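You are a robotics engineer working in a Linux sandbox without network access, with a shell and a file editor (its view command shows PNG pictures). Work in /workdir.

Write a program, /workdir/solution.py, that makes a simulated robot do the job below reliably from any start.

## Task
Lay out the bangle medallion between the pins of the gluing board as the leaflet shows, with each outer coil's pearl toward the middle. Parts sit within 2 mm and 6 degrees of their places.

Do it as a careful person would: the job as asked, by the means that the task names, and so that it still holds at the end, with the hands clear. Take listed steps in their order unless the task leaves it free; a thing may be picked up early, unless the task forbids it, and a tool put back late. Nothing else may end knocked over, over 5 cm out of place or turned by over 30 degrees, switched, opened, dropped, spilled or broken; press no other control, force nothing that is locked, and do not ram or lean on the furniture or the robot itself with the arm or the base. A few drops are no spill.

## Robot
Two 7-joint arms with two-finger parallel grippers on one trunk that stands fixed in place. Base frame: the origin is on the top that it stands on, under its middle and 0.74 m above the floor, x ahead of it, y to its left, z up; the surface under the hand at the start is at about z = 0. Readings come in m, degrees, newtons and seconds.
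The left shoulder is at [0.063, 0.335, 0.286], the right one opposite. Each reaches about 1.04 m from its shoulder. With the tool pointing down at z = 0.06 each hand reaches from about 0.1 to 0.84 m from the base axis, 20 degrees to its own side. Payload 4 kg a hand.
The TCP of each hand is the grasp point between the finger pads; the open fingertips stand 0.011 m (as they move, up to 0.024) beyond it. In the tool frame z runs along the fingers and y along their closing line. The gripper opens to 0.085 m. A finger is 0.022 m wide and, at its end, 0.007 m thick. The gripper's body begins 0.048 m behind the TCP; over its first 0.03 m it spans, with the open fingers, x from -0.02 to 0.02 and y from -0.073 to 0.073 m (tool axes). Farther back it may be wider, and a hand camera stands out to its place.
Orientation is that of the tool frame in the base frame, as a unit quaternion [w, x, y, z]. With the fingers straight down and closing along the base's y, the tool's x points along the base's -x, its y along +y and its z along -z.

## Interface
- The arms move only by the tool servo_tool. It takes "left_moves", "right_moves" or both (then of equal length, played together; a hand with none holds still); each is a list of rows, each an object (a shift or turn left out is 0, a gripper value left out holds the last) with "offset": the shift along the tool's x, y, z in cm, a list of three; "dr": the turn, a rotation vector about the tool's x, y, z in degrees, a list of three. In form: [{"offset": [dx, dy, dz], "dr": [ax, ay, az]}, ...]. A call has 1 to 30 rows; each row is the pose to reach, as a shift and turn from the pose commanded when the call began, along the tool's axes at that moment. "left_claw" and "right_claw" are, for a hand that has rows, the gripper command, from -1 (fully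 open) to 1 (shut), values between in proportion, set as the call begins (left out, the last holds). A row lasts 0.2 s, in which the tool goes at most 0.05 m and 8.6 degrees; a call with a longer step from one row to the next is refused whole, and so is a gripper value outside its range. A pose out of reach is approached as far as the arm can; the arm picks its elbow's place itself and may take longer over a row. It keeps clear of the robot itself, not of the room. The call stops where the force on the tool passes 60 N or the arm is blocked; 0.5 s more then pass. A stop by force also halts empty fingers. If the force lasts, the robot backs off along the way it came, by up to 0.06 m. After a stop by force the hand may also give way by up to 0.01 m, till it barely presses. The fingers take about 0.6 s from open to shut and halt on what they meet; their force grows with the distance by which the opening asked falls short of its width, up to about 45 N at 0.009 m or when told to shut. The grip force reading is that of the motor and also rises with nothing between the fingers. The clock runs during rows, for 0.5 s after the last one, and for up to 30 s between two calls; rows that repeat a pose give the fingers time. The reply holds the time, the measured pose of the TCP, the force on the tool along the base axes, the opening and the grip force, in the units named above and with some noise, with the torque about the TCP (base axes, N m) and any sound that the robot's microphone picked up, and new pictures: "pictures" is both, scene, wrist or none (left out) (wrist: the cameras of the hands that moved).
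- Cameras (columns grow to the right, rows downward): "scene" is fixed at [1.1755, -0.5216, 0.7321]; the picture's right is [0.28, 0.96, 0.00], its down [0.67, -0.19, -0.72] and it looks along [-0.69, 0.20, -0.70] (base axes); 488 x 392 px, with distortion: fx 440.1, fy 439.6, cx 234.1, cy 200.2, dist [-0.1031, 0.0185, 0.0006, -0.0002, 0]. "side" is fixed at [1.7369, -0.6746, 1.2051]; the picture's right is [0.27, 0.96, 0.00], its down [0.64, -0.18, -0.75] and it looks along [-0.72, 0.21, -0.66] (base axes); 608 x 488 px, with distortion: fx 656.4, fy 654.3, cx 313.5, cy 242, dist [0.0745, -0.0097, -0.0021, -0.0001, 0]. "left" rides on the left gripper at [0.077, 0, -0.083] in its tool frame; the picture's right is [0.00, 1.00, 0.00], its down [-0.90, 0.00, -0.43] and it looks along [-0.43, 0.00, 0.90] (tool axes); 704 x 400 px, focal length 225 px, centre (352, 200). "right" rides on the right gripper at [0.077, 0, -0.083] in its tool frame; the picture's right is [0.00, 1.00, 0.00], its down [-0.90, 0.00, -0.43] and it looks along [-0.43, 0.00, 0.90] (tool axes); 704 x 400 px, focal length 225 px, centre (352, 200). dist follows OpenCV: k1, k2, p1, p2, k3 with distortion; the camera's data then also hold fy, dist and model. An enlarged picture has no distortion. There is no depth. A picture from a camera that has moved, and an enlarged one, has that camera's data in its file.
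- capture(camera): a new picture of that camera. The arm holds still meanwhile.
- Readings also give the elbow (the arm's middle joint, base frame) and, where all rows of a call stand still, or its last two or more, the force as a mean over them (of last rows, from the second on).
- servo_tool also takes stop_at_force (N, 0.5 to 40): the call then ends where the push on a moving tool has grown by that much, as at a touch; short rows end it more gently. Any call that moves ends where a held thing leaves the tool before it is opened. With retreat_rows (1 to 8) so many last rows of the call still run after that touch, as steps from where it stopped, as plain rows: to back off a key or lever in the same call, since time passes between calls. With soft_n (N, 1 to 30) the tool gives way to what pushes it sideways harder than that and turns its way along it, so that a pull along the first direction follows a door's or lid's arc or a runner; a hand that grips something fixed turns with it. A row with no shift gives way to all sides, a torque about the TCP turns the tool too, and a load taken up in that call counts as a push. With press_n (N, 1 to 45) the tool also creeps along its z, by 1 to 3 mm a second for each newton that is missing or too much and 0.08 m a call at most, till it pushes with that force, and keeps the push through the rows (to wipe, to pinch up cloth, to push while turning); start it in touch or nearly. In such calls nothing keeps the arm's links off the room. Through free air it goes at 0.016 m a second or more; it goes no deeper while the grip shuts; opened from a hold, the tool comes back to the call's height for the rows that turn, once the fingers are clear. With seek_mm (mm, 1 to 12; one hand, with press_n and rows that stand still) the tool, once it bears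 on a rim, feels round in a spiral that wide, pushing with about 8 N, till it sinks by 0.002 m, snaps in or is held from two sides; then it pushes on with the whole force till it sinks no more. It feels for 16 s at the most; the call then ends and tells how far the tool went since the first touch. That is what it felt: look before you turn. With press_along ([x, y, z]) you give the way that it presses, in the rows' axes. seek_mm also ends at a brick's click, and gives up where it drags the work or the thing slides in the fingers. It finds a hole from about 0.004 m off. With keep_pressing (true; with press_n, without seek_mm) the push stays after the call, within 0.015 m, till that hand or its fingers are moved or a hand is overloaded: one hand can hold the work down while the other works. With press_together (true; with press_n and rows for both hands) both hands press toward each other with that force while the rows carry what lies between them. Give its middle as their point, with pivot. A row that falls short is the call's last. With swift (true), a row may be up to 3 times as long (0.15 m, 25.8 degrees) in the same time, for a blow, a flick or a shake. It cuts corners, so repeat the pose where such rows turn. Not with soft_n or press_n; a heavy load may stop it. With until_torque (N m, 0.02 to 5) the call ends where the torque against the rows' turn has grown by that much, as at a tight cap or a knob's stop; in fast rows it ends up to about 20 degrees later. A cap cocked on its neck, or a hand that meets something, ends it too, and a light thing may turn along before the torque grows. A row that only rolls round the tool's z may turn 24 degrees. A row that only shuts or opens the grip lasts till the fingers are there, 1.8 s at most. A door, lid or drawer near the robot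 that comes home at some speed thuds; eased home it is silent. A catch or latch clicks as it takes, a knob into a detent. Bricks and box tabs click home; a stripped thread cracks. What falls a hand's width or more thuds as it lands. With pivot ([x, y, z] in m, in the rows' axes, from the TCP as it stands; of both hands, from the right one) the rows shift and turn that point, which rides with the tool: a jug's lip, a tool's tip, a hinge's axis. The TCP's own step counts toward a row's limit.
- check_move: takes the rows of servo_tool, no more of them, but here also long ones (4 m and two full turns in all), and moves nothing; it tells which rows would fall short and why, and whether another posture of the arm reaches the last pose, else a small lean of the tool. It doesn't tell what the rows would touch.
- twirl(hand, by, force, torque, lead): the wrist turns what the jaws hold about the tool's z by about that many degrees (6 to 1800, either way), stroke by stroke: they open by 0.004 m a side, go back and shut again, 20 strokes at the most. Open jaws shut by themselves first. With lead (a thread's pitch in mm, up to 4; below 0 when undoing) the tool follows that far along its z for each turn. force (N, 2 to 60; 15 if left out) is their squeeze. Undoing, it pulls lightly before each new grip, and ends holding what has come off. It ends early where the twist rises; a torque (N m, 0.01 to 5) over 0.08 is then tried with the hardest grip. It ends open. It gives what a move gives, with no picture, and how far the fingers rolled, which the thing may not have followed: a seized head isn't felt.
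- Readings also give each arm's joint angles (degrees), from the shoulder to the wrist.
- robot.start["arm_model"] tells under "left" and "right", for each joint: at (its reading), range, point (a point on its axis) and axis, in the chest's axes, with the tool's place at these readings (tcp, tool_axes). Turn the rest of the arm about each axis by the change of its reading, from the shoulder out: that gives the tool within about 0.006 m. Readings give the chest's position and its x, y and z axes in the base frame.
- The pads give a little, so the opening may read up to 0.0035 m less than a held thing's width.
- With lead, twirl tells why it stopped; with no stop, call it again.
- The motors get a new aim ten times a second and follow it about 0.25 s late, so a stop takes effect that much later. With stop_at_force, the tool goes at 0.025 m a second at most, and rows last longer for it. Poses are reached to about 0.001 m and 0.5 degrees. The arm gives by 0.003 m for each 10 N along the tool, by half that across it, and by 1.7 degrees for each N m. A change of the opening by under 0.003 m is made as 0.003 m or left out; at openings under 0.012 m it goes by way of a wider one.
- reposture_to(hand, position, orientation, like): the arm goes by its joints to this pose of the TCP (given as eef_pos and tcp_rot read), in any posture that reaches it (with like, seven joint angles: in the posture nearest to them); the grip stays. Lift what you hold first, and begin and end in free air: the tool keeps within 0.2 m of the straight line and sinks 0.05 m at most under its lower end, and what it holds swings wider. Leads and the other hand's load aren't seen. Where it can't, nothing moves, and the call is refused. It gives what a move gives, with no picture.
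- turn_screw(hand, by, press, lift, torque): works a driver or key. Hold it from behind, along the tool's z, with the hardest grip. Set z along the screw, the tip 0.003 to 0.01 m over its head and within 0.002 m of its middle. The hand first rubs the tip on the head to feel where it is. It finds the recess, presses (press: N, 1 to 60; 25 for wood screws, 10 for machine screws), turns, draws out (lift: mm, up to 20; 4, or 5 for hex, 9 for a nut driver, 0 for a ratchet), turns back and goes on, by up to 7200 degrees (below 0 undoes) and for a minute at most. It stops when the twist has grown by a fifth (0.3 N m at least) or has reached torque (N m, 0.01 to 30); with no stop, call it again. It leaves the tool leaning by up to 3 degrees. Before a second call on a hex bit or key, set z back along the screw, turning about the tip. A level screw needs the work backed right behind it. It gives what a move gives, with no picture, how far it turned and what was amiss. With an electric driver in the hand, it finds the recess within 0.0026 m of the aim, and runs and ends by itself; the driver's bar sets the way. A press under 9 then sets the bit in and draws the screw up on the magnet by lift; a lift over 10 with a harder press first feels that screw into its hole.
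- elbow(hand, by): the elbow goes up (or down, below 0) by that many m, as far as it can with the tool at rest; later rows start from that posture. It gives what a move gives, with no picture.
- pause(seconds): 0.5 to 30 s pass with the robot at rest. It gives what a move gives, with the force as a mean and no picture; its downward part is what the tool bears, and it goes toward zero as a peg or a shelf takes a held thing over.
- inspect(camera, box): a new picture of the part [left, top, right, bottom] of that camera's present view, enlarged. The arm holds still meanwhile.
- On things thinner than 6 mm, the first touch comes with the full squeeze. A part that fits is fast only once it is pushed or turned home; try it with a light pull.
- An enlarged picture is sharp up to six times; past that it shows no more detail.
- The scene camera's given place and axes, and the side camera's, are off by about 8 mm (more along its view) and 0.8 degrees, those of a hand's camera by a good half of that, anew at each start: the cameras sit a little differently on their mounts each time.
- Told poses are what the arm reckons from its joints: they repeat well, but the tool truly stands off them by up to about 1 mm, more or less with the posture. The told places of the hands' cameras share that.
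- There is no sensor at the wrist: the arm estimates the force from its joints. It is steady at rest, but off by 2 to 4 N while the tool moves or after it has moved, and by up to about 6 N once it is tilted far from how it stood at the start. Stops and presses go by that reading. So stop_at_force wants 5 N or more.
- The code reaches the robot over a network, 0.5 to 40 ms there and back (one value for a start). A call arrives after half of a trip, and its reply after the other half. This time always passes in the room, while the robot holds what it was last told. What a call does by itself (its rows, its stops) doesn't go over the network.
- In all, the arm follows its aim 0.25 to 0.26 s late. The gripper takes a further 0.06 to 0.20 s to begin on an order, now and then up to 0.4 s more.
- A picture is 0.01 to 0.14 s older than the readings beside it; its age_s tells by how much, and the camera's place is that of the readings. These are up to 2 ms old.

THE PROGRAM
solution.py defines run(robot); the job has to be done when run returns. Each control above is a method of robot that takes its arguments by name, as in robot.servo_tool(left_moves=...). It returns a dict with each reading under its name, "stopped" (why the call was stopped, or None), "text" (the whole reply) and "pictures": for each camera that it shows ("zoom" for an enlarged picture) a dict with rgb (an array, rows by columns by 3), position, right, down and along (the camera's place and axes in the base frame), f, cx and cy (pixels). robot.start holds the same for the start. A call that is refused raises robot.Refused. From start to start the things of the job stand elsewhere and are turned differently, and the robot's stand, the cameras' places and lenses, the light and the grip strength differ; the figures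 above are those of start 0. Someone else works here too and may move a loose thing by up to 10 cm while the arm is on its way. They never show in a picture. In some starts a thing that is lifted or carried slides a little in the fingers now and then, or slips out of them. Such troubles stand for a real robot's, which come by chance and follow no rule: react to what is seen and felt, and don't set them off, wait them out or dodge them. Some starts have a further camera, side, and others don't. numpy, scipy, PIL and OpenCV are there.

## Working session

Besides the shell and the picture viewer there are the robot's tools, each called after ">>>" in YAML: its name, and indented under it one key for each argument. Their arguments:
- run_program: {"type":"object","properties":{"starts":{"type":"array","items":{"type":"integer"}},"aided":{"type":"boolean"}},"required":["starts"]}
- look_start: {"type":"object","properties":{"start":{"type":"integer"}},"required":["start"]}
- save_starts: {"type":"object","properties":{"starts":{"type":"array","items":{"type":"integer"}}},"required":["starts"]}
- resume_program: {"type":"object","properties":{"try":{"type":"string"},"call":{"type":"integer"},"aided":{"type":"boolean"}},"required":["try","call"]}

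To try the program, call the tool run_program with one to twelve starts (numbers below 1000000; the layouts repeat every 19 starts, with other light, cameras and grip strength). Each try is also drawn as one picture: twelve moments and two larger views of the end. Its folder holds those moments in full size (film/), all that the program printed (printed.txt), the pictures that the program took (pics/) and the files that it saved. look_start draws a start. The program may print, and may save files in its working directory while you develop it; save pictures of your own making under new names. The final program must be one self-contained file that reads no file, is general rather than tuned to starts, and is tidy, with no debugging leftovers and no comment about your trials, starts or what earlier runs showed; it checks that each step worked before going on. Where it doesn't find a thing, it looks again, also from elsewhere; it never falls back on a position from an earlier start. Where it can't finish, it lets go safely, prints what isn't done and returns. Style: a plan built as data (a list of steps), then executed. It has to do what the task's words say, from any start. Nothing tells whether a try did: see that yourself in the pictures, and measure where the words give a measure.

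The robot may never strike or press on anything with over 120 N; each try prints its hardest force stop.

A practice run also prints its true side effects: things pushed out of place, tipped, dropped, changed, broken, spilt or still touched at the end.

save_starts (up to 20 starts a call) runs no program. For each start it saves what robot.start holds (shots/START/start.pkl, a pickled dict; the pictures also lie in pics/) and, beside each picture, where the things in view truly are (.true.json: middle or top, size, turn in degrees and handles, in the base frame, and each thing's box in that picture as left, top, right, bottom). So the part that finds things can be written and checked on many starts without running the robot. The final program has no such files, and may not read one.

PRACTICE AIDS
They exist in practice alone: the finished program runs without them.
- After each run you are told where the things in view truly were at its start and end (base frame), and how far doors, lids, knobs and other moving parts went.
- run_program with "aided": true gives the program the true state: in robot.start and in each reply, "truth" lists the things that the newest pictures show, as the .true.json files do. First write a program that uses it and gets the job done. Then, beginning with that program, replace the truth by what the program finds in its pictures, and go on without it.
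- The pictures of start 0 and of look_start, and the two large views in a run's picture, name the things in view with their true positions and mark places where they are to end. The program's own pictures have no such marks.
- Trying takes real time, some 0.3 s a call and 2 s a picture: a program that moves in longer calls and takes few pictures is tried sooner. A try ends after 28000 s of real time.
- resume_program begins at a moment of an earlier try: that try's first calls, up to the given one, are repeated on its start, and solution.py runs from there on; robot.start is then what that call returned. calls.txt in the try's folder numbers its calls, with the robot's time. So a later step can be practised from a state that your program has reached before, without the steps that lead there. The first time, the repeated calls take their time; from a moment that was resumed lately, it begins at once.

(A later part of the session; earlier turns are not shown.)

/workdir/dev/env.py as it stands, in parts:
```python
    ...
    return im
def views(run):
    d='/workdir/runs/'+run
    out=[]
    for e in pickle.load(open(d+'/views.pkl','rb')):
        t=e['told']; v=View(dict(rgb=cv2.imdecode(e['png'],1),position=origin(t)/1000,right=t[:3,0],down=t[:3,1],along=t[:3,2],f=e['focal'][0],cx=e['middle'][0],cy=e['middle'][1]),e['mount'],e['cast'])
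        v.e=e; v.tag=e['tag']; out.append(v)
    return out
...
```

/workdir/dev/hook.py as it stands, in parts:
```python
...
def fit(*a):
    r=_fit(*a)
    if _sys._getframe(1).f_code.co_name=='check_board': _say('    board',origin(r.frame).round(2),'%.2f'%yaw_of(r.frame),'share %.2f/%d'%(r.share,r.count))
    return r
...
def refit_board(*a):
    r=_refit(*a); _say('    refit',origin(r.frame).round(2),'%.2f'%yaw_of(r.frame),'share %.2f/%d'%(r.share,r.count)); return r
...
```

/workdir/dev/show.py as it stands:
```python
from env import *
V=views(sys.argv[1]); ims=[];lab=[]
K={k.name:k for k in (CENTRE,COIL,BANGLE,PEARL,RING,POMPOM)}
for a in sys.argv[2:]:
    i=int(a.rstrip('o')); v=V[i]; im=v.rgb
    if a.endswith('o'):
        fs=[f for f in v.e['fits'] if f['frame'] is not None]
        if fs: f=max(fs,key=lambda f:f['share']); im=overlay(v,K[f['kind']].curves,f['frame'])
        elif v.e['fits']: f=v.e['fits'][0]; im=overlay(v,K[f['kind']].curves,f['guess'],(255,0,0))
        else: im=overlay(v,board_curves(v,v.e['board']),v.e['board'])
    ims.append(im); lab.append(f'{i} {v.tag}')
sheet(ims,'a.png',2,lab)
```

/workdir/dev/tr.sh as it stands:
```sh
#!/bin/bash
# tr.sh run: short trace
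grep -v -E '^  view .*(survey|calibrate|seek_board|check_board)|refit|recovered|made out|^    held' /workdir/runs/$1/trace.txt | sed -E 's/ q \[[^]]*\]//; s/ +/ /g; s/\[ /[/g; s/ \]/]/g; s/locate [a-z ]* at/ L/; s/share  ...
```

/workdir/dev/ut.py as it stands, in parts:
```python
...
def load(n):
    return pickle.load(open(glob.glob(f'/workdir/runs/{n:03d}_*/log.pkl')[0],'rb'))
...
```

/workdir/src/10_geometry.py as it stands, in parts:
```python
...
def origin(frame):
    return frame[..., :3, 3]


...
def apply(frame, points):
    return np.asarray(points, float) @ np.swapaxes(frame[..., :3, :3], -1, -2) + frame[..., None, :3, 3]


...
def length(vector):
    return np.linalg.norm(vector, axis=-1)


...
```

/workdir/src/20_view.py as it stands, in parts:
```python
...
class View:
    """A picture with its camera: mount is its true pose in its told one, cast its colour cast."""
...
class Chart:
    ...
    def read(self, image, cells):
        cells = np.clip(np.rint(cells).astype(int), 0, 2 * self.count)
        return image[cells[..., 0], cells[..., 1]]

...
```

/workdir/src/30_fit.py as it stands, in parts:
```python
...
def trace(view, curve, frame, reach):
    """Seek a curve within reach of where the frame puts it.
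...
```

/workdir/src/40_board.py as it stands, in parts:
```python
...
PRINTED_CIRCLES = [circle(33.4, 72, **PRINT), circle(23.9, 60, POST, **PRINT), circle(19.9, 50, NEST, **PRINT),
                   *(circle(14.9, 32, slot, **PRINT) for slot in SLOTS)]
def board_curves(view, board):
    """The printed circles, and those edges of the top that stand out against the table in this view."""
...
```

```bash
cd /workdir && W=160 dev/tr.sh 014_start1 | sed -n '/== bangle 1/,/== bangle 3/p' | grep -v survey | head -80
```

```text
== bangle 1
 view 103 down c316 t343 p[258.2 -277.6 115.2] h130 tw135 lean20 F [1.6 1 0.6] op 85.3/0
  L [281.9 -304.5 16.8] yaw 0.0 lean 3.1 moved [0.3 1.2 0.8] 0.0 0.82/74 T d[0.9 1.5] z1
  L [281.9 -304.5 16.8] yaw 0.0 lean 3.1 moved [0.3 1.2 0.8] 0.0 0.82/74 T d[0.9 1.5] z1
  L [282.1 -305 16.5] yaw 0.0 lean 0.0 moved [0.5 0.7 16.5] 0.0 0.76/68 T d[1.1 1] z1
 grip p[284.1 -303.4 32.4] h-155 tw194 lean10 held [0.3 0.1 15.8] cpu 0.4
 view 104 pick c318 t347 p[284.2 -303 73.9] h-155 tw193 lean10 F [-1 0.7 2.4] op 80.4/0
  L [281.9 -304.9 16.7] yaw -0.0 lean 0.4 moved [-0 -0.5 -0] -0.0 1.00/90 T d[0.9 1.1] z1
 lower True err [0.3 0.1 0.4] F [-0.2 0.7 2.1]
 picked op 66.8/17 [0.1 0 16.3]
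 board [495.94 -449.34 17.5] -134.91 0.28/139
 view 106 hold c325 t355 p[499.1 -447.8 73.8] h-155 tw215 lean10 F [-1.4 0.5 -0.1] op 66.8/16
  L [496.1 -448.2 58.9] yaw -0.0 lean 2.9 moved [-0.4 0.7 1.1] 0.0 0.90/81 T d[0.1 1.8] z3 tilt 3
 lower True err [0.1 0.3 -0.3] F [0.3 1 0.6]
 view 107 hold c334 t362 p[498.8 -448.7 49] h-170 tw201 lean10 F [0.3 1 0.6] op 66.8/17
  L [496.2 -448.9 34.2] yaw -14.9 lean 0.1 moved [0.2 0.2 0.2] 0.0 0.96/86 T d[1.2 1.1] z1 tilt 1
 view 108 verify c340 t368 p[498.8 -449.2 74.7] h-170 tw201 lean10 F [-1.2 0.7 0.9] op 71.2/0
  L [495.5 -449 26.1] yaw -134.5 lean 9.4 moved [-0.4 0.3 7.4] 0.4 0.91/82 T d[1.5 2] z9 tilt 10
 seated bangle 1 False [0.1 -0.5 7.4] lean 9.4 
 view 109 down c342 t369 p[427.1 -449 100] h180 tw197 lean0 F [1 0.9 0.8] op 85.3/0
 board [496.91 -449.48 17.97] -134.99 0.37/102
  L [495.2 -449.4 26.7] yaw -134.3 lean 11.3 moved [-0.8 -0.1 8] 0.6 0.90/81 T d[1.2 1.6] z10 tilt 10
  L [493.5 -449.2 27.1] yaw 0.1 lean 6.7 moved [-2.4 0.1 -0.9] 0.1 0.91/82 T d[-0.5 1.8] z10 tilt 10
 seated bangle 1 False [2.2 -2.6 7.9] lean 6.7 
 view 111 down c346 t372 p[425.5 -448.2 108.9] h180 tw197 lean0 F [0.6 0.5 0.3] op 85.3/0
  L [493.5 -448.9 26.7] yaw 0.1 lean 6.7 moved [-0 0.3 -0.4] -0.1 0.88/79 T d[-0.5 2.1] z10 tilt 10
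  L [493.4 -448.8 26.9] yaw 0.2 lean 8.1 moved [-0.1 0.4 -1.1] 0.2 0.89/80 T d[-0.6 2.2] z10 tilt 10
!! choose_grip the fingers can't get at it
!! pick the fingers can't get at it
 view 112 down c349 t375 p[428.4 -448.8 99.6] h180 tw197 lean0 F [-1.6 0.2 1] op 85.3/0
 view 121 down c364 t395 p[493.7 -380.2 108.3] h90 tw96 lean0 F [0.3 0.1 -0.5] op 85.3/0
  L [493 -449.9 26.9] yaw -0.7 lean 8.5 moved [-0.4 -1.1 -0.1] -0.9 0.90/81 T d[-1 1.1] z10 tilt 10
  L [493 -449.9 26.8] yaw -0.2 lean 8.0 moved [-0.3 -1 -1.2] -0.2 0.89/80 T d[-1 1.1] z10 tilt 10
!! choose_grip the fingers can't get at it
!! pick the fingers can't get at it
 view 122 down c367 t400 p[496.3 -380.5 99.8] h90 tw96 lean0 F [1.4 0.3 1.5] op 85.3/0
 view 131 down c382 t422 p[493.3 -381.3 108.6] h90 tw96 lean0 F [-1.3 0.9 0.9] op 85.3/0
  L [493.1 -450.2 26.7] yaw -0.8 lean 8.5 moved [0.1 -0.3 -0.1] -0.1 0.83/75 T d[-0.9 0.8] z10 tilt 10
  L [494.6 -449.7 26.9] yaw -0.1 lean 10.2 moved [1.6 0.2 -1.1] -0.1 0.89/80 T d[0.6 1.3] z10 tilt 10
 board [496.19 -449.52 17.97] -134.80 0.34/169
 view 133 free_bangle c385 t426 p[496.5 -449.8 83.2] h165 tw180 lean0 F [-0.9 2.4 0] op 38.4/0
  L [494.5 -450.2 26.8] yaw -134.5 lean 9.0 moved [-1.6 -0.7 4.6] 0.3 0.84/76 T d[0.5 0.8] z10 tilt 10
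 STOPPED stopped in row 4 (right hand): the force on the tool changed by as much as was asked; the commanded pose now lies on the row's line, as far along as th
 lower False err [-0.4 -0.2 4.1] F [-1.7 -0.8 0.5]
 view 134 down c391 t434 p[484.5 -381.1 99.2] h100 tw106 lean0 F [-1.4 -1.7 0.1] op 84.8/0
 view 143 down c406 t457 p[495 -381.2 108.4] h90 tw96 lean0 F [0.4 1.1 2] op 84.8/0
  L [495.5 -449.7 26.2] yaw -0.1 lean 10.2 moved [0.8 -0 -0.7] 0.0 0.88/79 T d[0.5 1.3] z9 tilt 8
  L [495.4 -449.8 25.9] yaw 0.0 lean 9.3 moved [0.8 -0.1 -2.1] 0.0 0.89/80 T d[0.4 1.2] z9 tilt 8
 board [497.04 -449.57 18.03] -134.91 0.32/159
 view 145 free_bangle c409 t460 p[497.7 -450.1 82.2] h165 tw180 lean0 F [-2.2 0.7 0.5] op 38.0/0
  L [496 -449.4 25.4] yaw -134.7 lean 7.1 moved [-1.1 0.2 3.2] 0.2 0.84/76 T d[1 1.6] z8 tilt 8
 lower False err [1.2 0.1 2.7] F [-0.5 0.8 8]
 view 146 down c415 t469 p[483.9 -382.6 98.7] h100 tw107 lean0 F [0.4 -0.1 2.1] op 85.3/0
 view 155 down c430 t492 p[495 -381.4 107] h90 tw96 lean0 F [0.1 0.1 1.8] op 85.3/0
  L [496.8 -449.6 21.5] yaw 0.1 lean 9.3 moved [1.4 0.3 -4.4] 0.1 0.90/81 T d[1.8 1.4] z3
  L [496.1 -449.6 20.5] yaw -0.1 lean 0.0 moved [0.6 0.2 -7.5] -0.1 0.84/76 T d[1.1 1.4] z1
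 board [497.11 -449.49 18.09] -134.84 0.34/172
 view 157 free_bangle c433 t496 p[497.6 -449.6 82.9] h165 tw180 lean0 F [-0.8 1.4 1] op 38.4/0
  L [496.2 -449.5 20.1] yaw -134.8 lean 0.0 moved [-0.9 -0 -2.2] 0.0 0.88/79 T d[1.2 1.5] z1
 lower True err [0 -0.1 0.2] F [-1.7 1.4 2]
 view 158 verify c440 t504 p[495.9 -450.3 72.6] h90 tw105 lean0 F [-1.1 1.4 0.4] op 38.4/0
  L [495.6 -449.7 20.3] yaw -134.8 lean 0.0 moved [-1.5 -0.2 1] 0.0 0.81/73 T d[0.6 1.3] z1
 seated bangle 1 True [1.2 -1 1] lean 0.0 
== bangle 2
 view 159 down c442 t506 p[293.8 -189.9 98.4] h140 tw108 lean0 F [0.7 -0.7 0] op 85.3/0
  L [347.5 -232.2 17.7] yaw 0.3 lean 8.1 moved [0.2 1.4 1.7] 0.3 0.86/77 T d[0.5 1.8] z2
  L [347.5 -232.2 17.7] yaw 0.3 lean 8.1 moved [0.2 1.4 1.7] 0.3 0.86/77 T d[0.5 1.8] z2
  L [347.5 -231.9 17.5] yaw 0.4 lean 10.1 moved [0.2 1.7 17.5] 0.4 0.81/73 T d[0.5 2.1] z2
 grip p[351 -236.3 34.1] h130 tw107 lean5 held [-6.8 0 15.9] cpu 0.3
 view 160 pick c444 t509 p[351.3 -236.6 72.7] h130 tw107 lean5 F [-1.8 -0.4 0.4] op 80.0/0
  L [347.8 -233 17.6] yaw 0.1 lean 2.9 moved [0.3 -0.8 -0.2] -0.2 0.89/80 T d[0.8 1] z2
 grip p[347.8 -232.9 34.2] h110 tw91 lean0 held [0.1 0 16.6] cpu 0.5
 view 161 pick c446 t511 p[347.4 -232.9 72.2] h110 tw90 lean0 F [-0.8 0.1 0.7] op 80.0/0
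  L [347.8 -233.9 17.6] yaw -0.2 lean 2.9 moved [-0.1 -0.9 0.1] -0.0 0.84/76 T d[0.8 0.1] z2
 lower True err [-0.1 -0.2 0] F [0.3 0.1 1.9]
 STOPPED stopped in row 4 (right hand): the held thing left the tool; the commanded pose is now the measured one p[347.7 -234.2 36.4] h110 tw91 lean1 goal p[347
!! pick the fingers closed on nothing
 view 162 down c452 t518 p[303.8 -181.6 98.8] h130 tw97 lean0 F [-0.3 -1 -0.4] op 85.3/0
  L [345.3 -232.6 17.7] yaw -0.0 lean 7.7 moved [-2.5 1.3 0.1] 0.2 0.86/77 T d[-0.7 1.4] z2
  L [345.3 -232.7 17.6] yaw 0.2 lean 7.5 moved [-2.5 1.3 1.6] 0.2 0.87/78 T d[-0.7 1.3] z2
```

```bash
cd /workdir && grep -E '^mount' runs/01[34]_start*/trace.txt; W=160 dev/tr.sh 014_start5 | sed -n '/== bangle 1/,/== pearl/p' | grep -v survey | head -60; cd dev; python show.py 014_start1 106 107 108 109
```

```text
runs/013_start1/trace.txt:mount [-2.99 -1.14  6.88 -0.07  0.16  0.64] board [ 496.87 -449.67   17.36] -135.00 cast [ 0.01 -0.02  0.01]
runs/014_start1/trace.txt:mount [-3.2  -0.99  6.41 -0.09  0.17  0.62] board [ 496.96 -449.43   17.9 ] -134.93 cast [ 0.01 -0.02  0.01]
runs/014_start5/trace.txt:mount [ 4.44 -2.32 -2.54 -0.32 -0.14  0.15] board [521.47 425.47  18.05] -44.96 cast [ 0. -0. -0.]
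== bangle 1
 view 68 down c227 t257 p[291.6 205.6 99.1] h-170 tw220 lean0 F [0.5 -1.1 -0.6] op 85.1/0
  L [358.5 216.3 17.4] yaw -0.2 lean 6.6 moved [-0.5 -0.4 1.4] -0.2 0.86/77 T d[-0.5 -0.7] z1
  L [358.5 216.3 17.4] yaw -0.2 lean 6.6 moved [-0.5 -0.4 1.4] -0.2 0.86/77 T d[-0.5 -0.7] z1
  L [358.9 216.4 15.5] yaw 0.0 lean 0.5 moved [-0 -0.4 15.5] 0.0 0.78/70 T d[-0.1 -0.6] z-1
 grip p[358.3 216.3 34] h-155 tw227 lean0 held [0.2 0 16.6] cpu 0.3
 view 69 pick c229 t260 p[358.6 216.4 72.3] h-155 tw226 lean0 F [-0.3 -0.5 -0.8] op 80.5/0
  L [359.9 216.7 17.6] yaw -0.0 lean 1.2 moved [1.4 0.3 0.3] 0.1 0.83/75 T d[0.9 -0.3] z2
 grip p[359.9 216.6 33.5] h160 tw182 lean0 held [0 -0 15.9] cpu 1.0
 view 70 pick c231 t263 p[359.9 216.2 72.5] h160 tw181 lean0 F [-0.3 -0.2 -1] op 80.5/0
  L [358.7 216.6 16.2] yaw 0.1 lean 1.9 moved [-1.2 -0.1 -1.4] 0.0 0.78/70 T d[-0.3 -0.4] z0
 lower True err [0.1 -0.1 -0.1] F [0.1 -1.3 0.8]
 picked op 66.7/17 [-0.1 -0 15.9]
 board [521.93 425.5 18.08] -45.05 0.26/130
 view 72 hold c238 t271 p[522.3 425.6 71.8] h-170 tw178 lean2 F [0.1 1.1 0.9] op 66.7/17
  L [522.2 425 57.4] yaw 30.1 lean 2.1 moved [0.5 -0.3 1.5] -0.0 0.89/80 T d[0.2 0] z3 tilt 3
 lower True err [0.1 -0.4 0.3] F [1.7 -0.4 0.6]
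 view 73 hold c241 t274 p[522 425.1 50.9] h-170 tw180 lean2 F [1.7 -0.4 0.6] op 66.7/17
  L [521.8 425.5 36.6] yaw 30.1 lean 0.2 moved [-0.2 0.4 0.1] 0.0 0.82/74 T d[0.8 -0.5] z3 tilt 2
 lower True err [-0.3 0.2 -0.2] F [0.2 -1.7 1.4]
 view 74 hold c246 t277 p[521.9 425.3 50.3] h-163 tw187 lean2 F [0.2 -1.7 1.4] op 66.7/17
  L [522 425.5 36] yaw 37.6 lean 1.1 moved [0.3 -0.2 0] 0.0 0.80/72 T d[-0 -0.5] z2 tilt 2
 view 75 verify c249 t280 p[522.2 424.7 73.3] h-163 tw187 lean2 F [-1 -0.8 -1] op 71.3/0
  L [521.4 422.8 24.8] yaw -44.7 lean 8.7 moved [-0.5 -2.7 5.6] 0.3 0.80/72 T d[-0.6 -0.2] z6 tilt 10
 seated bangle 1 False [1.5 -2.2 5.6] lean 8.7 
 view 76 down c251 t281 p[456.6 402.1 101.4] h-160 tw190 lean0 F [1.9 -0.6 0.6] op 85.1/0
 board [521.37 425.62 18.13] -44.80 0.29/78
  L [521.8 422.2 24.7] yaw -45.0 lean 0.0 moved [-0.1 -3.3 5.4] 0.1 0.82/74 T d[-0.2 -0.8] z6 tilt 10
  L [522 421.5 25.6] yaw 0.2 lean 7.6 moved [0.1 -4 -2.4] 0.2 0.88/79 T d[0 -1.5] z7 tilt 10
 seated bangle 1 False [3.4 -2.4 6.3] lean 7.6 
 view 78 down c255 t284 p[458.5 398.3 107] h-160 tw191 lean0 F [1 -0.5 0.2] op 85.1/0
  L [522 421.7 24.6] yaw 0.3 lean 7.6 moved [-0 0.2 -1] 0.1 0.80/72 T d[-0 -1.3] z6 tilt 10
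  L [521.8 423 25.6] yaw -0.2 lean 10.0 moved [-0.2 1.5 -2.4] -0.2 0.86/77 T d[-0.2 0] z7 tilt 10
 board [521.49 425.35 17.97] -45.01 0.29/141
 view 80 free_bangle c258 t286 p[521.2 425.1 82.8] h-169 tw180 lean0 F [1.4 -0.1 -0.2] op 39.1/0
  L [521.7 422.8 24.6] yaw -44.7 lean 8.0 moved [0.2 -2.5 2.4] 0.3 0.76/68 T d[-0.3 -0.2] z6 tilt 10
 lower False err [0.7 0.8 3.3] F [-0.9 1.3 8.6]
 view 81 down c265 t292 p[452.7 424.6 98.5] h-180 tw167 lean0 F [0.9 -1.4 -0.2] op 85.1/0
 view 90 down c280 t313 p[499.1 488.7 107.2] h110 tw91 lean0 F [0.1 -1.4 -0.4] op 85.1/0
  L [521 424.7 25.6] yaw -0.1 lean 8.8 moved [-0.8 1.6 -0] 0.1 0.89/80 T d[-0 -0.3] z9 tilt 8
  L [521 424.7 25.5] yaw -0.3 lean 8.6 moved [-0.8 1.6 -2.5] -0.3 0.88/79 T d[-0 -0.3] z8 tilt 8
 board [521.57 425.53 17.91] -45.04 0.23/115
 view 92 free_bangle c283 t318 p[521.5 425.5 81.9] h-169 tw180 lean0 F [0.5 -1.3 0] op 38.9/0
  L [521.7 424.7 25.1] yaw -44.9 lean 6.5 moved [0.2 -0.8 3] 0.2 0.83/75 T d[0.7 -0.3] z8 tilt 8
 lower True err [0.4 0.2 -0] F [1.2 1.6 1.9]
 view 93 verify c295 t328 p[521.2 425.4 72.5] h-180 tw169 lean0 F [0.4 -1 -0.1] op 38.9/0
  L [521.6 426.5 20.2] yaw -45.1 lean 2.2 moved [0 1 1.1] -0.0 0.80/72 T d[0.6 -0.5] z1
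 seated bangle 1 True [-0.7 0.7 1.1] lean 2.2 
== bangle 2
 view 94 down c297 t331 p[243.3 298.8 141.4] h160 tw174 lean10 F [0.4 0.6 0.5] op 85.1/0
  L [286.1 282.7 16] yaw 0.0 lean 2.9 moved [-0.6 -0.6 0] 0.0 0.78/70 T d[-0.9 -0.3] z0
  L [286.1 282.7 16] yaw 0.0 lean 2.9 moved [-0.6 -0.6 0] 0.0 0.78/70 T d[-0.9 -0.3] z0
  L [285.3 282.5 12.4] yaw 0.0 lean 0.9 moved [-1.3 -0.8 12.4] 0.0 0.70/63 T d[-1.7 -0.5] z-4
 grip p[288.4 281.8 31.6] h160 tw174 lean10 held [0.3 -0 15.8] cpu 0.2
 view 95 pick c299 t333 p[288.3 280.9 72.6] h160 tw175 lean10 F [-0.2 -1.6 1.2] op 80.0/0
  L [285.8 282.7 15.5] yaw -0.0 lean 1.6 moved [-0.3 0 -0.6] -0.0 0.80/72 T d[-1.2 -0.3] z-1
 lower True err [0.4 -0.2 0.2] F [-1.5 -0.1 1]
 picked op 66.7/17 [0 -0 16.1]
 board [521.81 425.18 18.2] -44.99 0.22/109
 view 97 hold c306 t342 p[524.9 426.6 74.3] h-163 tw185 lean11 F [-1.5 -0.7 -0.6] op 66.7/17
```

View /workdir/dev/a.png

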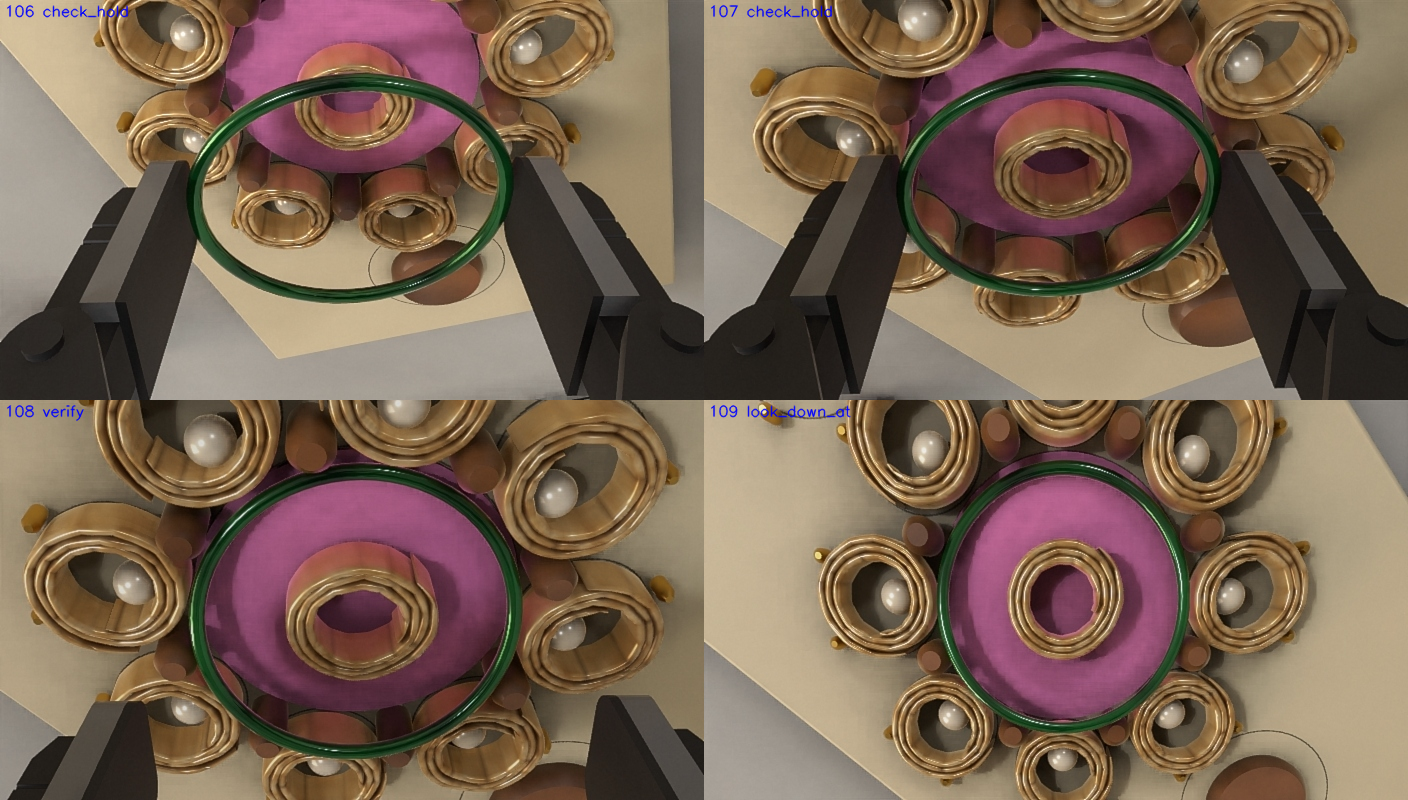

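```bash
cd /workdir && grep -n -B1 -A1 -E '^    board .*/([0-9]|[0-9][0-9])$' runs/014_start*/trace.txt | grep -E 'board' | cut -c1-150; ls runs/014_start1/pics | head -8; ls runs/014_start1/pics | wc -l; du -sh runs; df -h /workdir | tail -1;  W=160 dev/tr.sh 014_start5 | sed -n '/== review/,$p' | grep -v -E 'survey|^ view' | head -40
```

```text
runs/014_start1/trace.txt-498-  view 176 check_board c507 t576 p[ 437.3 -416.1  107.9] h150 tw162 lean0 wr410 q [-52  42 -59 113  46  53 -62] F [-0.4 
runs/014_start1/trace.txt:499:    board [ 497.27 -449.67   18.13] -135.07 share 0.37/98
runs/014_start1/trace.txt-547-  view 189 check_board c550 t622 p[ 433.9 -513.    72.3] h80 tw105 lean0 wr426 q [ -52   40  -38  110   35   42 -106] F 
runs/014_start1/trace.txt:548:    board [ 496.72 -449.75   18.1 ] -134.93 share 0.24/98
runs/014_start1/trace.txt-568-  view 195 check_board c567 t642 p[ 558.3 -390.5   79.7] h170 tw177 lean5 wr541 q [-37  59 -59  85  49  70 -40] F [-1.7 
runs/014_start1/trace.txt:569:    board [ 497.03 -449.2    17.63] -134.72 share 0.14/68
runs/014_start1/trace.txt-614-  view 212 check_board c592 t658 p[ 496.1 -381.9  107. ] h90 tw96 lean0 wr460 q [ -35   40  -44  103   35   51 -115] F [
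runs/014_start1/trace.txt:615:    board [ 496.78 -449.7    17.5 ] 45.04 share 0.24/67
runs/014_start1/trace.txt-626-  view 216 check_board c597 t661 p[ 547.7 -318.9   99.2] h100 tw98 lean0 wr504 q [ -25   46  -45   94   38   56 -113] F 
runs/014_start1/trace.txt:627:    board [ 496.62 -449.48   17.17] 44.90 share 0.26/22
runs/014_start1/trace.txt-631-  view 219 check_board c601 t663 p[ 436.1 -442.3   99.5] h90 tw106 lean0 wr411 q [ -47   36  -44  113   36   46 -108] F 
runs/014_start1/trace.txt:632:    board [ 497.22 -449.66   18.28] 45.07 share 0.15/67
runs/014_start1/trace.txt-642-  view 221 check_board c605 t668 p[ 497.4 -450.    83.3] h165 tw180 lean0 wr467 q [-50  52 -60 101  52  59 -44] F [-1.2 
runs/014_start1/trace.txt:643:    board [ 497.38 -449.51   17.7 ] 45.09 share 0.18/92
runs/014_start1/trace.txt-651-  view 225 check_board c616 t678 p[ 444.6 -492.5  106.2] h-140 tw242 lean0 wr436 q [-65  56 -75 107  59  68   9] F [-0.1
runs/014_start1/trace.txt:652:    board [ 496.9  -449.24   17.62] 45.06 share 0.28/80
runs/014_start1/trace.txt-662-  view 227 check_board c621 t684 p[ 497.7 -449.    82.4] h165 tw180 lean0 wr465 q [-50  52 -59 102  52  59 -45] F [ 0.4 
runs/014_start1/trace.txt:663:    board [ 498.33 -449.87   17.81] 45.00 share 0.19/94
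runs/014_start1/trace.txt-671-  view 231 check_board c634 t695 p[ 445.9 -493.7  107. ] h-140 tw242 lean0 wr438 q [-65  55 -74 107  59  68   9] F [1.4 
runs/014_start1/trace.txt:672:    board [ 496.76 -449.48   17.67] 45.01 share 0.28/79
runs/014_start1/trace.txt-696-  view 244 check_board c658 t727 p[ 498.9 -449.5   82.8] h166 tw180 lean0 wr468 q [-51  53 -61 101  54  60 -45] F [-0.2 
runs/014_start1/trace.txt:697:    board [ 497.58 -449.39   18.1 ] 45.05 share 0.17/84
runs/014_start5/trace.txt-178-  view 58 check_board c186 t218 p[489.  388.6  77.1] h151 tw140 lean10 wr399 q [ 11  34  33 116 -46  35  83] F [ 0.8 -0.
runs/014_start5/trace.txt:179:    board [521.32 425.18  17.89] -44.99 share 0.24/97
runs/014_start5/trace.txt-242-  view 77 check_board c252 t281 p[456.6 402.1 101.4] h-160 tw190 lean0 wr418 q [ 28  39  57 113 -42  51  32] F [ 1.9 -0.
runs/014_start5/trace.txt:243:    board [521.37 425.62  18.13] -44.80 share 0.29/78
runs/014_start5/trace.txt-366-  view 116 check_board c377 t413 p[584.9 362.9  72.4] h170 tw167 lean0 wr533 q [ 25  53  52  89 -45  61  49] F [0.4 0.1 
runs/014_start5/trace.txt:367:    board [521.26 425.38  17.82] -45.00 share 0.23/91
runs/014_start5/trace.txt-387-  view 122 check_board c401 t437 p[459.8 485.2  79.7] h175 tw154 lean0 wr438 q [ 14  43  54 109 -45  52  68] F [ 0.7 -2.
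runs/014_start5/trace.txt:388:    board [521.57 425.31  17.78] -45.05 share 0.27/75
runs/014_start5/trace.txt-404-  view 128 check_board c417 t448 p[393.3 497.5  99.1] h170 tw144 lean0 wr390 q [ 12  36  57 119 -42  48  80] F [ 1.7 -0.
runs/014_start5/trace.txt:405:    board [521.64 425.24  17.77] -45.04 share 0.20/13
runs/014_start5/trace.txt-424-  view 139 check_board c441 t474 p[461.8 486.5  79.2] h125 tw105 lean0 wr440 q [  9  40  46 109 -38  48 112] F [ 1.5 -0.
runs/014_start5/trace.txt:425:    board [521.38 425.91  17.46] -44.97 share 0.27/65
runs/014_start5/trace.txt-460-  view 152 check_board c467 t488 p[442.3 443.2  98.9] h130 tw114 lean0 wr413 q [ 18  36  50 114 -38  47 104] F [0.6 0.3 
runs/014_start5/trace.txt:461:    board [521.45 425.51  17.52] -45.01 share 0.28/80
runs/014_start5/trace.txt-478-  view 158 check_board c474 t491 p[539.3 415.5  99.4] h130 tw120 lean0 wr500 q [ 18  44  48  96 -38  57  93] F [1.5 0.  
runs/014_start5/trace.txt:479:    board [521.32 425.92  17.16] -44.96 share 0.18/81
runs/014_start5/trace.txt-496-  view 162 check_board c485 t504 p[478.7 382.7  75.4] h-130 tw231 lean13 wr380 q [ 46  52  74 121 -65  46  14] F [-0.5  
runs/014_start5/trace.txt:497:    board [521.31 425.44  17.44] -44.93 share 0.18/59
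runs/014_start5/trace.txt-509-  view 167 check_board c497 t513 p[442.3 338.   99.3] h-130 tw229 lean0 wr400 q [ 46  48  75 117 -54  61   6] F [ 0.4 -0
runs/014_start5/trace.txt:510:    board [521.54 425.2   17.49] -44.91 share 0.24/15
000_left.json
000_left.png
000_right.json
000_right.png
000_scene.json
000_scene.png
000_side.json
000_side.png
862
766M	runs
/dev/vda        252G  2.3G   79G   3% /
== review
  L [556.5 390.6 18.5] yaw 133.8 lean 0.0 moved [0.1 -0.3 1] -1.2 0.99/83 T d[-0.5 -0.4] z0 dyaw -0.2
 seated coil 1 True [-0.3 0.1 1] lean 0.0 yaw -1.2
  L [570.7 425.6 18.5] yaw 178.0 lean 0.0 moved [-0.2 -0.3 1.1] -2.0 1.00/124 T d[-0.3 -0.4] z1 dyaw -0.0
 seated coil 2 True [0.2 0.3 1.1] lean 0.0 yaw -2.0
  L [556.5 460.2 18.4] yaw -137.0 lean 0.0 moved [0.1 -0.6 1] -2.0 1.00/124 T d[-0.5 0.2] z0 dyaw -1.0
 seated coil 3 True [0.4 0.5 1] lean 0.0 yaw -2.0
  L [521.4 475.8 18.5] yaw -87.0 lean 0.0 moved [-0 0.4 1.1] 3.0 0.99/123 T d[-0.6 -0.2] z1 dyaw 1.0
 seated coil 4 True [-0.4 -0 1.1] lean 0.0 yaw 3.0
  L [486 460.7 18.5] yaw -46.3 lean 0.0 moved [-0.4 -0.2 1] -1.3 1.00/124 T d[-1 -0.3] z0 dyaw -0.3
 seated coil 5 True [-0.1 -0.4 1] lean 0.0 yaw -1.3
  L [470.9 425.1 18.5] yaw -0.0 lean 0.0 moved [-1 -0.7 1.1] 0.0 0.99/123 T d[-1.1 -0.9] z0 dyaw -0.0
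 seated coil 6 True [-1 -0.7 1.1] lean 0.0 yaw 0.0
 locate coil NONE
 board [521.45 425.51 17.52] -45.01 0.28/80
  L [484.6 388 17.2] yaw 21.0 lean 0.0 moved [-1.8 -2.9 -0.2] -24.0 0.81/100 T d[-1.4 0] z-1 dyaw -25.0 tilt 14
  L [483.6 385.9 22] yaw 44.3 lean 13.9 moved [-2.8 -5 4] 44.3 0.99/123 T d[-2.4 -2.1] z4 dyaw -1.7 tilt 14
 seated coil 7 False [-5.3 -1.3 4.5] lean 13.9 yaw -0.6
  L [521.4 375.6 18.4] yaw 89.7 lean 0.0 moved [-0.1 -0.4 0.8] -0.2 1.00/124 T d[-0.6 -1.4] z0 dyaw -0.3
 seated coil 8 True [-0.4 0.1 0.8] lean 0.0 yaw -0.2
  L [521 425 26.3] yaw -45.0 lean 0.0 moved [-0.5 -0.5 1.6] -0.0 0.86/77 T d[-1 -0] z1
 seated bangle 3 True [0.1 -0.7 1.6] lean 0.0 
  L [521.7 425.7 18.7] yaw -45.0 lean 0.0 moved [0.2 0.1 0] 0.0 1.00/72 T d[-0.3 -0.3] z-0 tilt 2
 seated pearl True [0.1 0.3 0] lean 0.0 
 locate hanging ring NONE
 board [521.32 425.92 17.16] -44.96 0.18/81
  L [584.7 362.7 18.3] yaw -45.0 lean 0.0 moved [0.4 0.1 0.7] 0.0 0.78/140 T d[-0.3 -0.3] z0
  L [584.7 362.7 18.3] yaw -0.0 lean 0.0 moved [0.4 0.1 0.3] -0.0 0.82/148 T d[-0.3 -0.3] z0
 seated hanging ring True [0.6 0 1.1] lean 0.0 
  L [460.8 485.7 16.9] yaw -45.0 lean 0.0 moved [0.1 -0.7 -0.3] 0.0 0.86/62 T d[-0.2 -1.3] z-1
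 seated pompom True [0.6 -0.4 -0.3] lean 0.0 
== coil 7
  L [483.7 386.1 22] yaw 45.1 lean 13.9 moved [0.1 0.2 0] 0.7 0.98/122 T d[-2.3 -1.9] z4 dyaw -0.9 tilt 14
 grip p[481.1 383 51.7] h-130 tw223 lean0 held [4.1 -0 29.7] cpu 0.5
  L [484.1 386.4 22.3] yaw 46.3 lean 13.9 moved [0.3 0.3 0.3] 1.2 0.99/123 T d[-1.9 -1.6] z4 dyaw 0.3 tilt 14
 lower True err [-0.1 0.2 -0.2] F [1.1 -0.1 0.1]
 picked op 28.8/17 [4.1 -0.3 29.5]
 board [521.31 425.44 17.44] -44.93 0.18/59
  L [486.3 391.2 47.7] yaw 47.7 lean 0.2 moved [0.7 0.1 0.1] 2.5 0.98/122 T d[-0.7 -0.8] z-0 dyaw 0.7
 lower True err [0.1 0 -0.2] F [-0.3 0.1 1.7]
```

```bash
cd /workdir && W=160 dev/tr.sh 014_start1 | sed -n '/== review/,/coil 1/p' | head; grep -n -A8 '== review' runs/014_start1/trace.txt | cut -c1-120; cd dev; python - <<'E'
from env import *
V=views('014_start5'); last=None
for i,v in enumerate(V):
    for t in v.e['truth']:
        if t['name']=='pearl coil' and length(1000*np.array(t['centre'][:2])-[486,390])<8:
            k=(tuple(t['centre']),t['yaw'],t['tilt'])
            if k!=last: print(i,v.tag,v.e['step'],k)
            last=k
E
python show.py 014_start1 195o 197o 216o 189o
```

```text
== review
 view 199 down c576 t649 p[432.4 -425.6 99.3] h160 tw174 lean0 F [-1.1 1 0.5] op 85.3/0
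 view 201 down c580 t656 p[501.6 -378.2 99.9] h90 tw95 lean0 F [-0.6 -0.2 1.2] op 84.8/0
 view 202 verify c581 t656 p[501.6 -378.2 99.9] h90 tw95 lean0 F [-0.6 -0.2 1.2] op 84.8/0
  L [532.4 -414.4 18.7] yaw -135.3 lean 0.0 moved [0.8 0.4 1.3] -0.3 1.00/124 T d[0.4 1.6] z1 dyaw -1.3
 seated coil 1 True [-0.8 0.3 1.3] lean 0.0 yaw -0.3
580:== review
581-  view 199 look_down_at c576 t649 p[ 432.4 -425.6   99.3] h160 tw174 lean0 wr404 q [-55  44 -62 114  49  53 -53] F [
582-    refit [ 495.48 -451.5    17.72] -134.87 share 0.15/75
583-  view 200 seek_board c578 t652 p[ 500.2 -441.1  258.5] h75 tw89 lean0 wr534 q [ -44   29  -47   87   22   73 -110] 
584-  view 201 look_down_at c580 t656 p[ 501.6 -378.2   99.9] h90 tw95 lean0 wr463 q [ -34   41  -44  102   36   51 -116
585-    refit [ 496.57 -449.83   17.4 ] 44.98 share 0.25/116
586-  view 202 verify c581 t656 p[ 501.6 -378.2   99.9] h90 tw95 lean0 wr463 q [ -34   41  -44  102   36   51 -116] F [-
587-    locate coil at [ 532.4 -414.4   18.7] yaw -135.3 lean 0.0 moved [0.8 0.4 1.3] -0.3 share 1.00/124 TRUTH d[0.4 1.
588-  seated coil 1 True [-0.8  0.3  1.3] lean 0.0 yaw -0.3
58 check_board coil 7 ((0.487, 0.39, 0.052), -134.0, 0)
60 check_hold coil 7 ((0.487, 0.391, 0.023), -134.0, 0)
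93 verify bangle 1 ((0.486, 0.388, 0.026), -134.0, 14)
162 check_board coil 7 ((0.487, 0.392, 0.053), -133.0, 0)
164 check_hold coil 7 ((0.487, 0.391, 0.026), -133.0, 0)
165 verify coil 7 ((0.487, 0.391, 0.023), -130.0, 0)
```

View /workdir/dev/a.png

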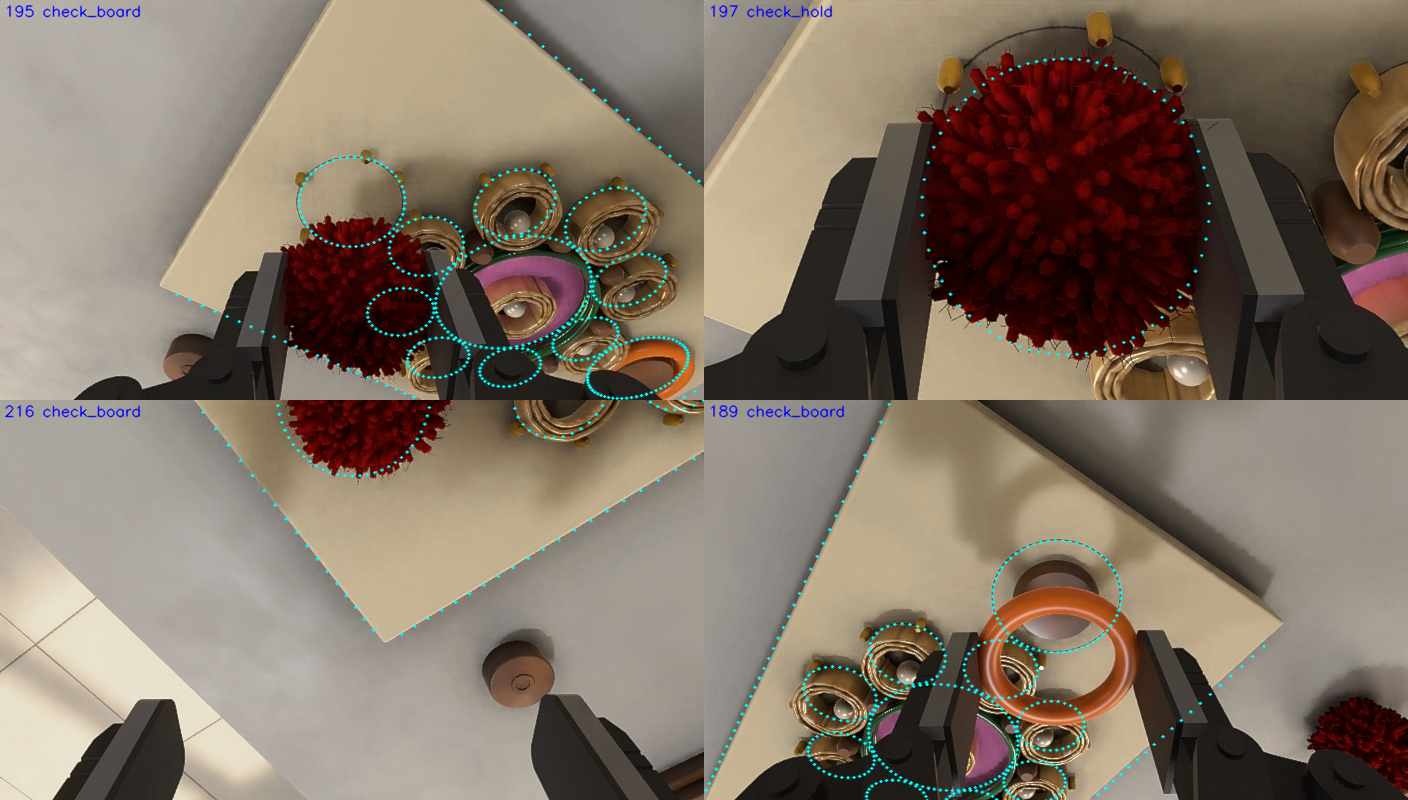

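```bash
cd /workdir && ls runs/014_start1/pics | sed -n '9,16p'; cat runs/014_start1/pics/$(ls runs/014_start1/pics | sed -n '11p'); head -20 runs/014_start1/calls.txt | cut -c1-100; python -c "import cv2; print(cv2.__version__, hasattr(cv2,'IMWRITE_JPEG_SAMPLING_FACTOR'))"
```

```text
006_right.json
006_right.png
008_zoom.json
008_zoom.png
011_zoom.json
011_zoom.png
013_zoom.json
013_zoom.png
{"position": [0.4846, -0.4863, 0.2143], "right": [-0.9653, 0.261, 0.0011], "down": [0.2364, 0.8726, 0.4275], "along": [0.1106, 0.4129, -0.904], "f": 451.5, "cx": 354.0, "cy": 325.6, "age_s": 0.109}1 3.6 s servo_tool
2 4.4 s servo_tool
3 6.9 s servo_tool
4 7.8 s servo_tool
5 7.9 s capture
6 10.1 s servo_tool
7 10.1 s inspect
8 12.7 s servo_tool
9 12.7 s inspect
10 15.3 s servo_tool
11 15.3 s inspect
12 17.9 s servo_tool
13 17.9 s inspect
14 20.6 s servo_tool
15 20.6 s inspect
16 22.0 s servo_tool
17 23.7 s servo_tool
18 23.7 s capture
19 23.7 s inspect
20 25.6 s servo_tool
4.12.0 True
```

```bash
cd /workdir/dev && python - <<'E'
s=open('env.py').read()
s=s.replace("""    for e in pickle.load(open(d+'/views.pkl','rb')):
        t=e['told']; v=View(dict(rgb=cv2.imdecode(e['png'],1),""","""    fs=sorted((f for f in glob.glob(d+'/pics/*.png') if not f.split('/')[-1].startswith('000')),key=lambda f:int(f.split('/')[-1].split('_')[0]))
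    E=pickle.load(open(d+'/views.pkl','rb'))
    if len(fs)!=len(E): print('pics',len(fs),'views',len(E))
    for n,e in enumerate(E):
        if only and not only(n,e): out.append(None); continue
        t=e['told']; v=View(dict(rgb=cv2.imread(fs[n])[...,::-1] if len(fs)==len(E) else cv2.imdecode(e['png'],1),""").replace("def views(run):","def views(run,only=None):")
open('env.py','w').write(s)
s=open('show.py').read().replace("V=views(sys.argv[1])","V=views(sys.argv[1],lambda n,e:n in [int(a.rstrip('o')) for a in sys.argv[2:]])"); open('show.py','w').write(s)
s=open('hook.py').read().replace("[1,98]","[1,90]"); open('hook.py','w').write(s)
E
cat > t20.py <<'E'
from env import *
for run in ('014_start1','014_start5','010_start0','010_start3','010_start6','010_start9','010_start10'):
    V=[v for v in views(run,lambda n,e:e['tag']=='calibrate' or (e['tag']=='check_board' and n<30)) if v]
    out=[]
    for v in V:
        b=v.e['board']; f=refit_board(v,b,4).frame
        c=fit([v],PRINTED_CIRCLES,f,(3,3,0.1,2),(1,0.6,0.5)).frame
        row=[]
        for cu in board_curves(v,c)[len(PRINTED_CIRCLES):]:
            t,n=trace(v,cu,c,1.5)
            if len(t)>8:
                miss=(t[:,3:6]*apply(c,t[:,:3])).sum(1)-t[:,6]; row.append('%s%.2f(%d/%d)'%('x' if abs(cu.tangents[0,1])>0.5 else 'y',np.median(miss),len(t),n))
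        out.append('z%.1f/%.1f '%(origin(f)[2],origin(c)[2])+' '.join(row))
    print(run,*out,sep='\n   ')
E
python t20.py
```

```text
014_start1
   z24.0/24.3 y0.28(26/26) y0.17(30/30)
   z18.8/19.0 x0.56(20/20) y0.27(22/22) x0.49(22/22) y-0.20(26/27)
   z18.2/18.3 x0.34(20/20) y0.15(20/20) x0.58(13/13) y0.11(26/32)
   z17.9/18.1 x0.44(16/25) y0.13(29/29) y0.30(24/36)
   z18.4/18.6 y0.31(32/32) y0.26(26/26)
   z18.1/18.2 y0.02(19/19) x0.71(10/17) y0.27(21/31)
   z18.4/18.7 x0.27(12/25) y0.46(23/23) y0.34(22/22)
   z18.1/18.1 x-0.15(19/22)
014_start5
   z16.4/16.5 y0.12(31/31) x0.58(10/10) y0.43(19/27)
   z17.1/17.1 y0.05(28/29) y0.01(18/29)
   z18.4/18.5 x0.22(9/10) y0.14(21/21) x0.63(18/18) y1.33(27/31)
   z18.1/18.2 x0.39(21/21) x0.63(16/16)
   z18.0/18.1 x0.22(10/11) y0.01(26/26) y0.51(16/31)
   z18.1/18.1 y0.01(22/22) x0.53(12/21) y0.44(15/33)
   z18.0/18.1 x0.32(14/25) y0.18(22/22) y0.80(12/24)
   z18.3/18.2 y-0.52(24/25) y0.67(13/18)
010_start0
010_start3
010_start6
010_start9
010_start10
```

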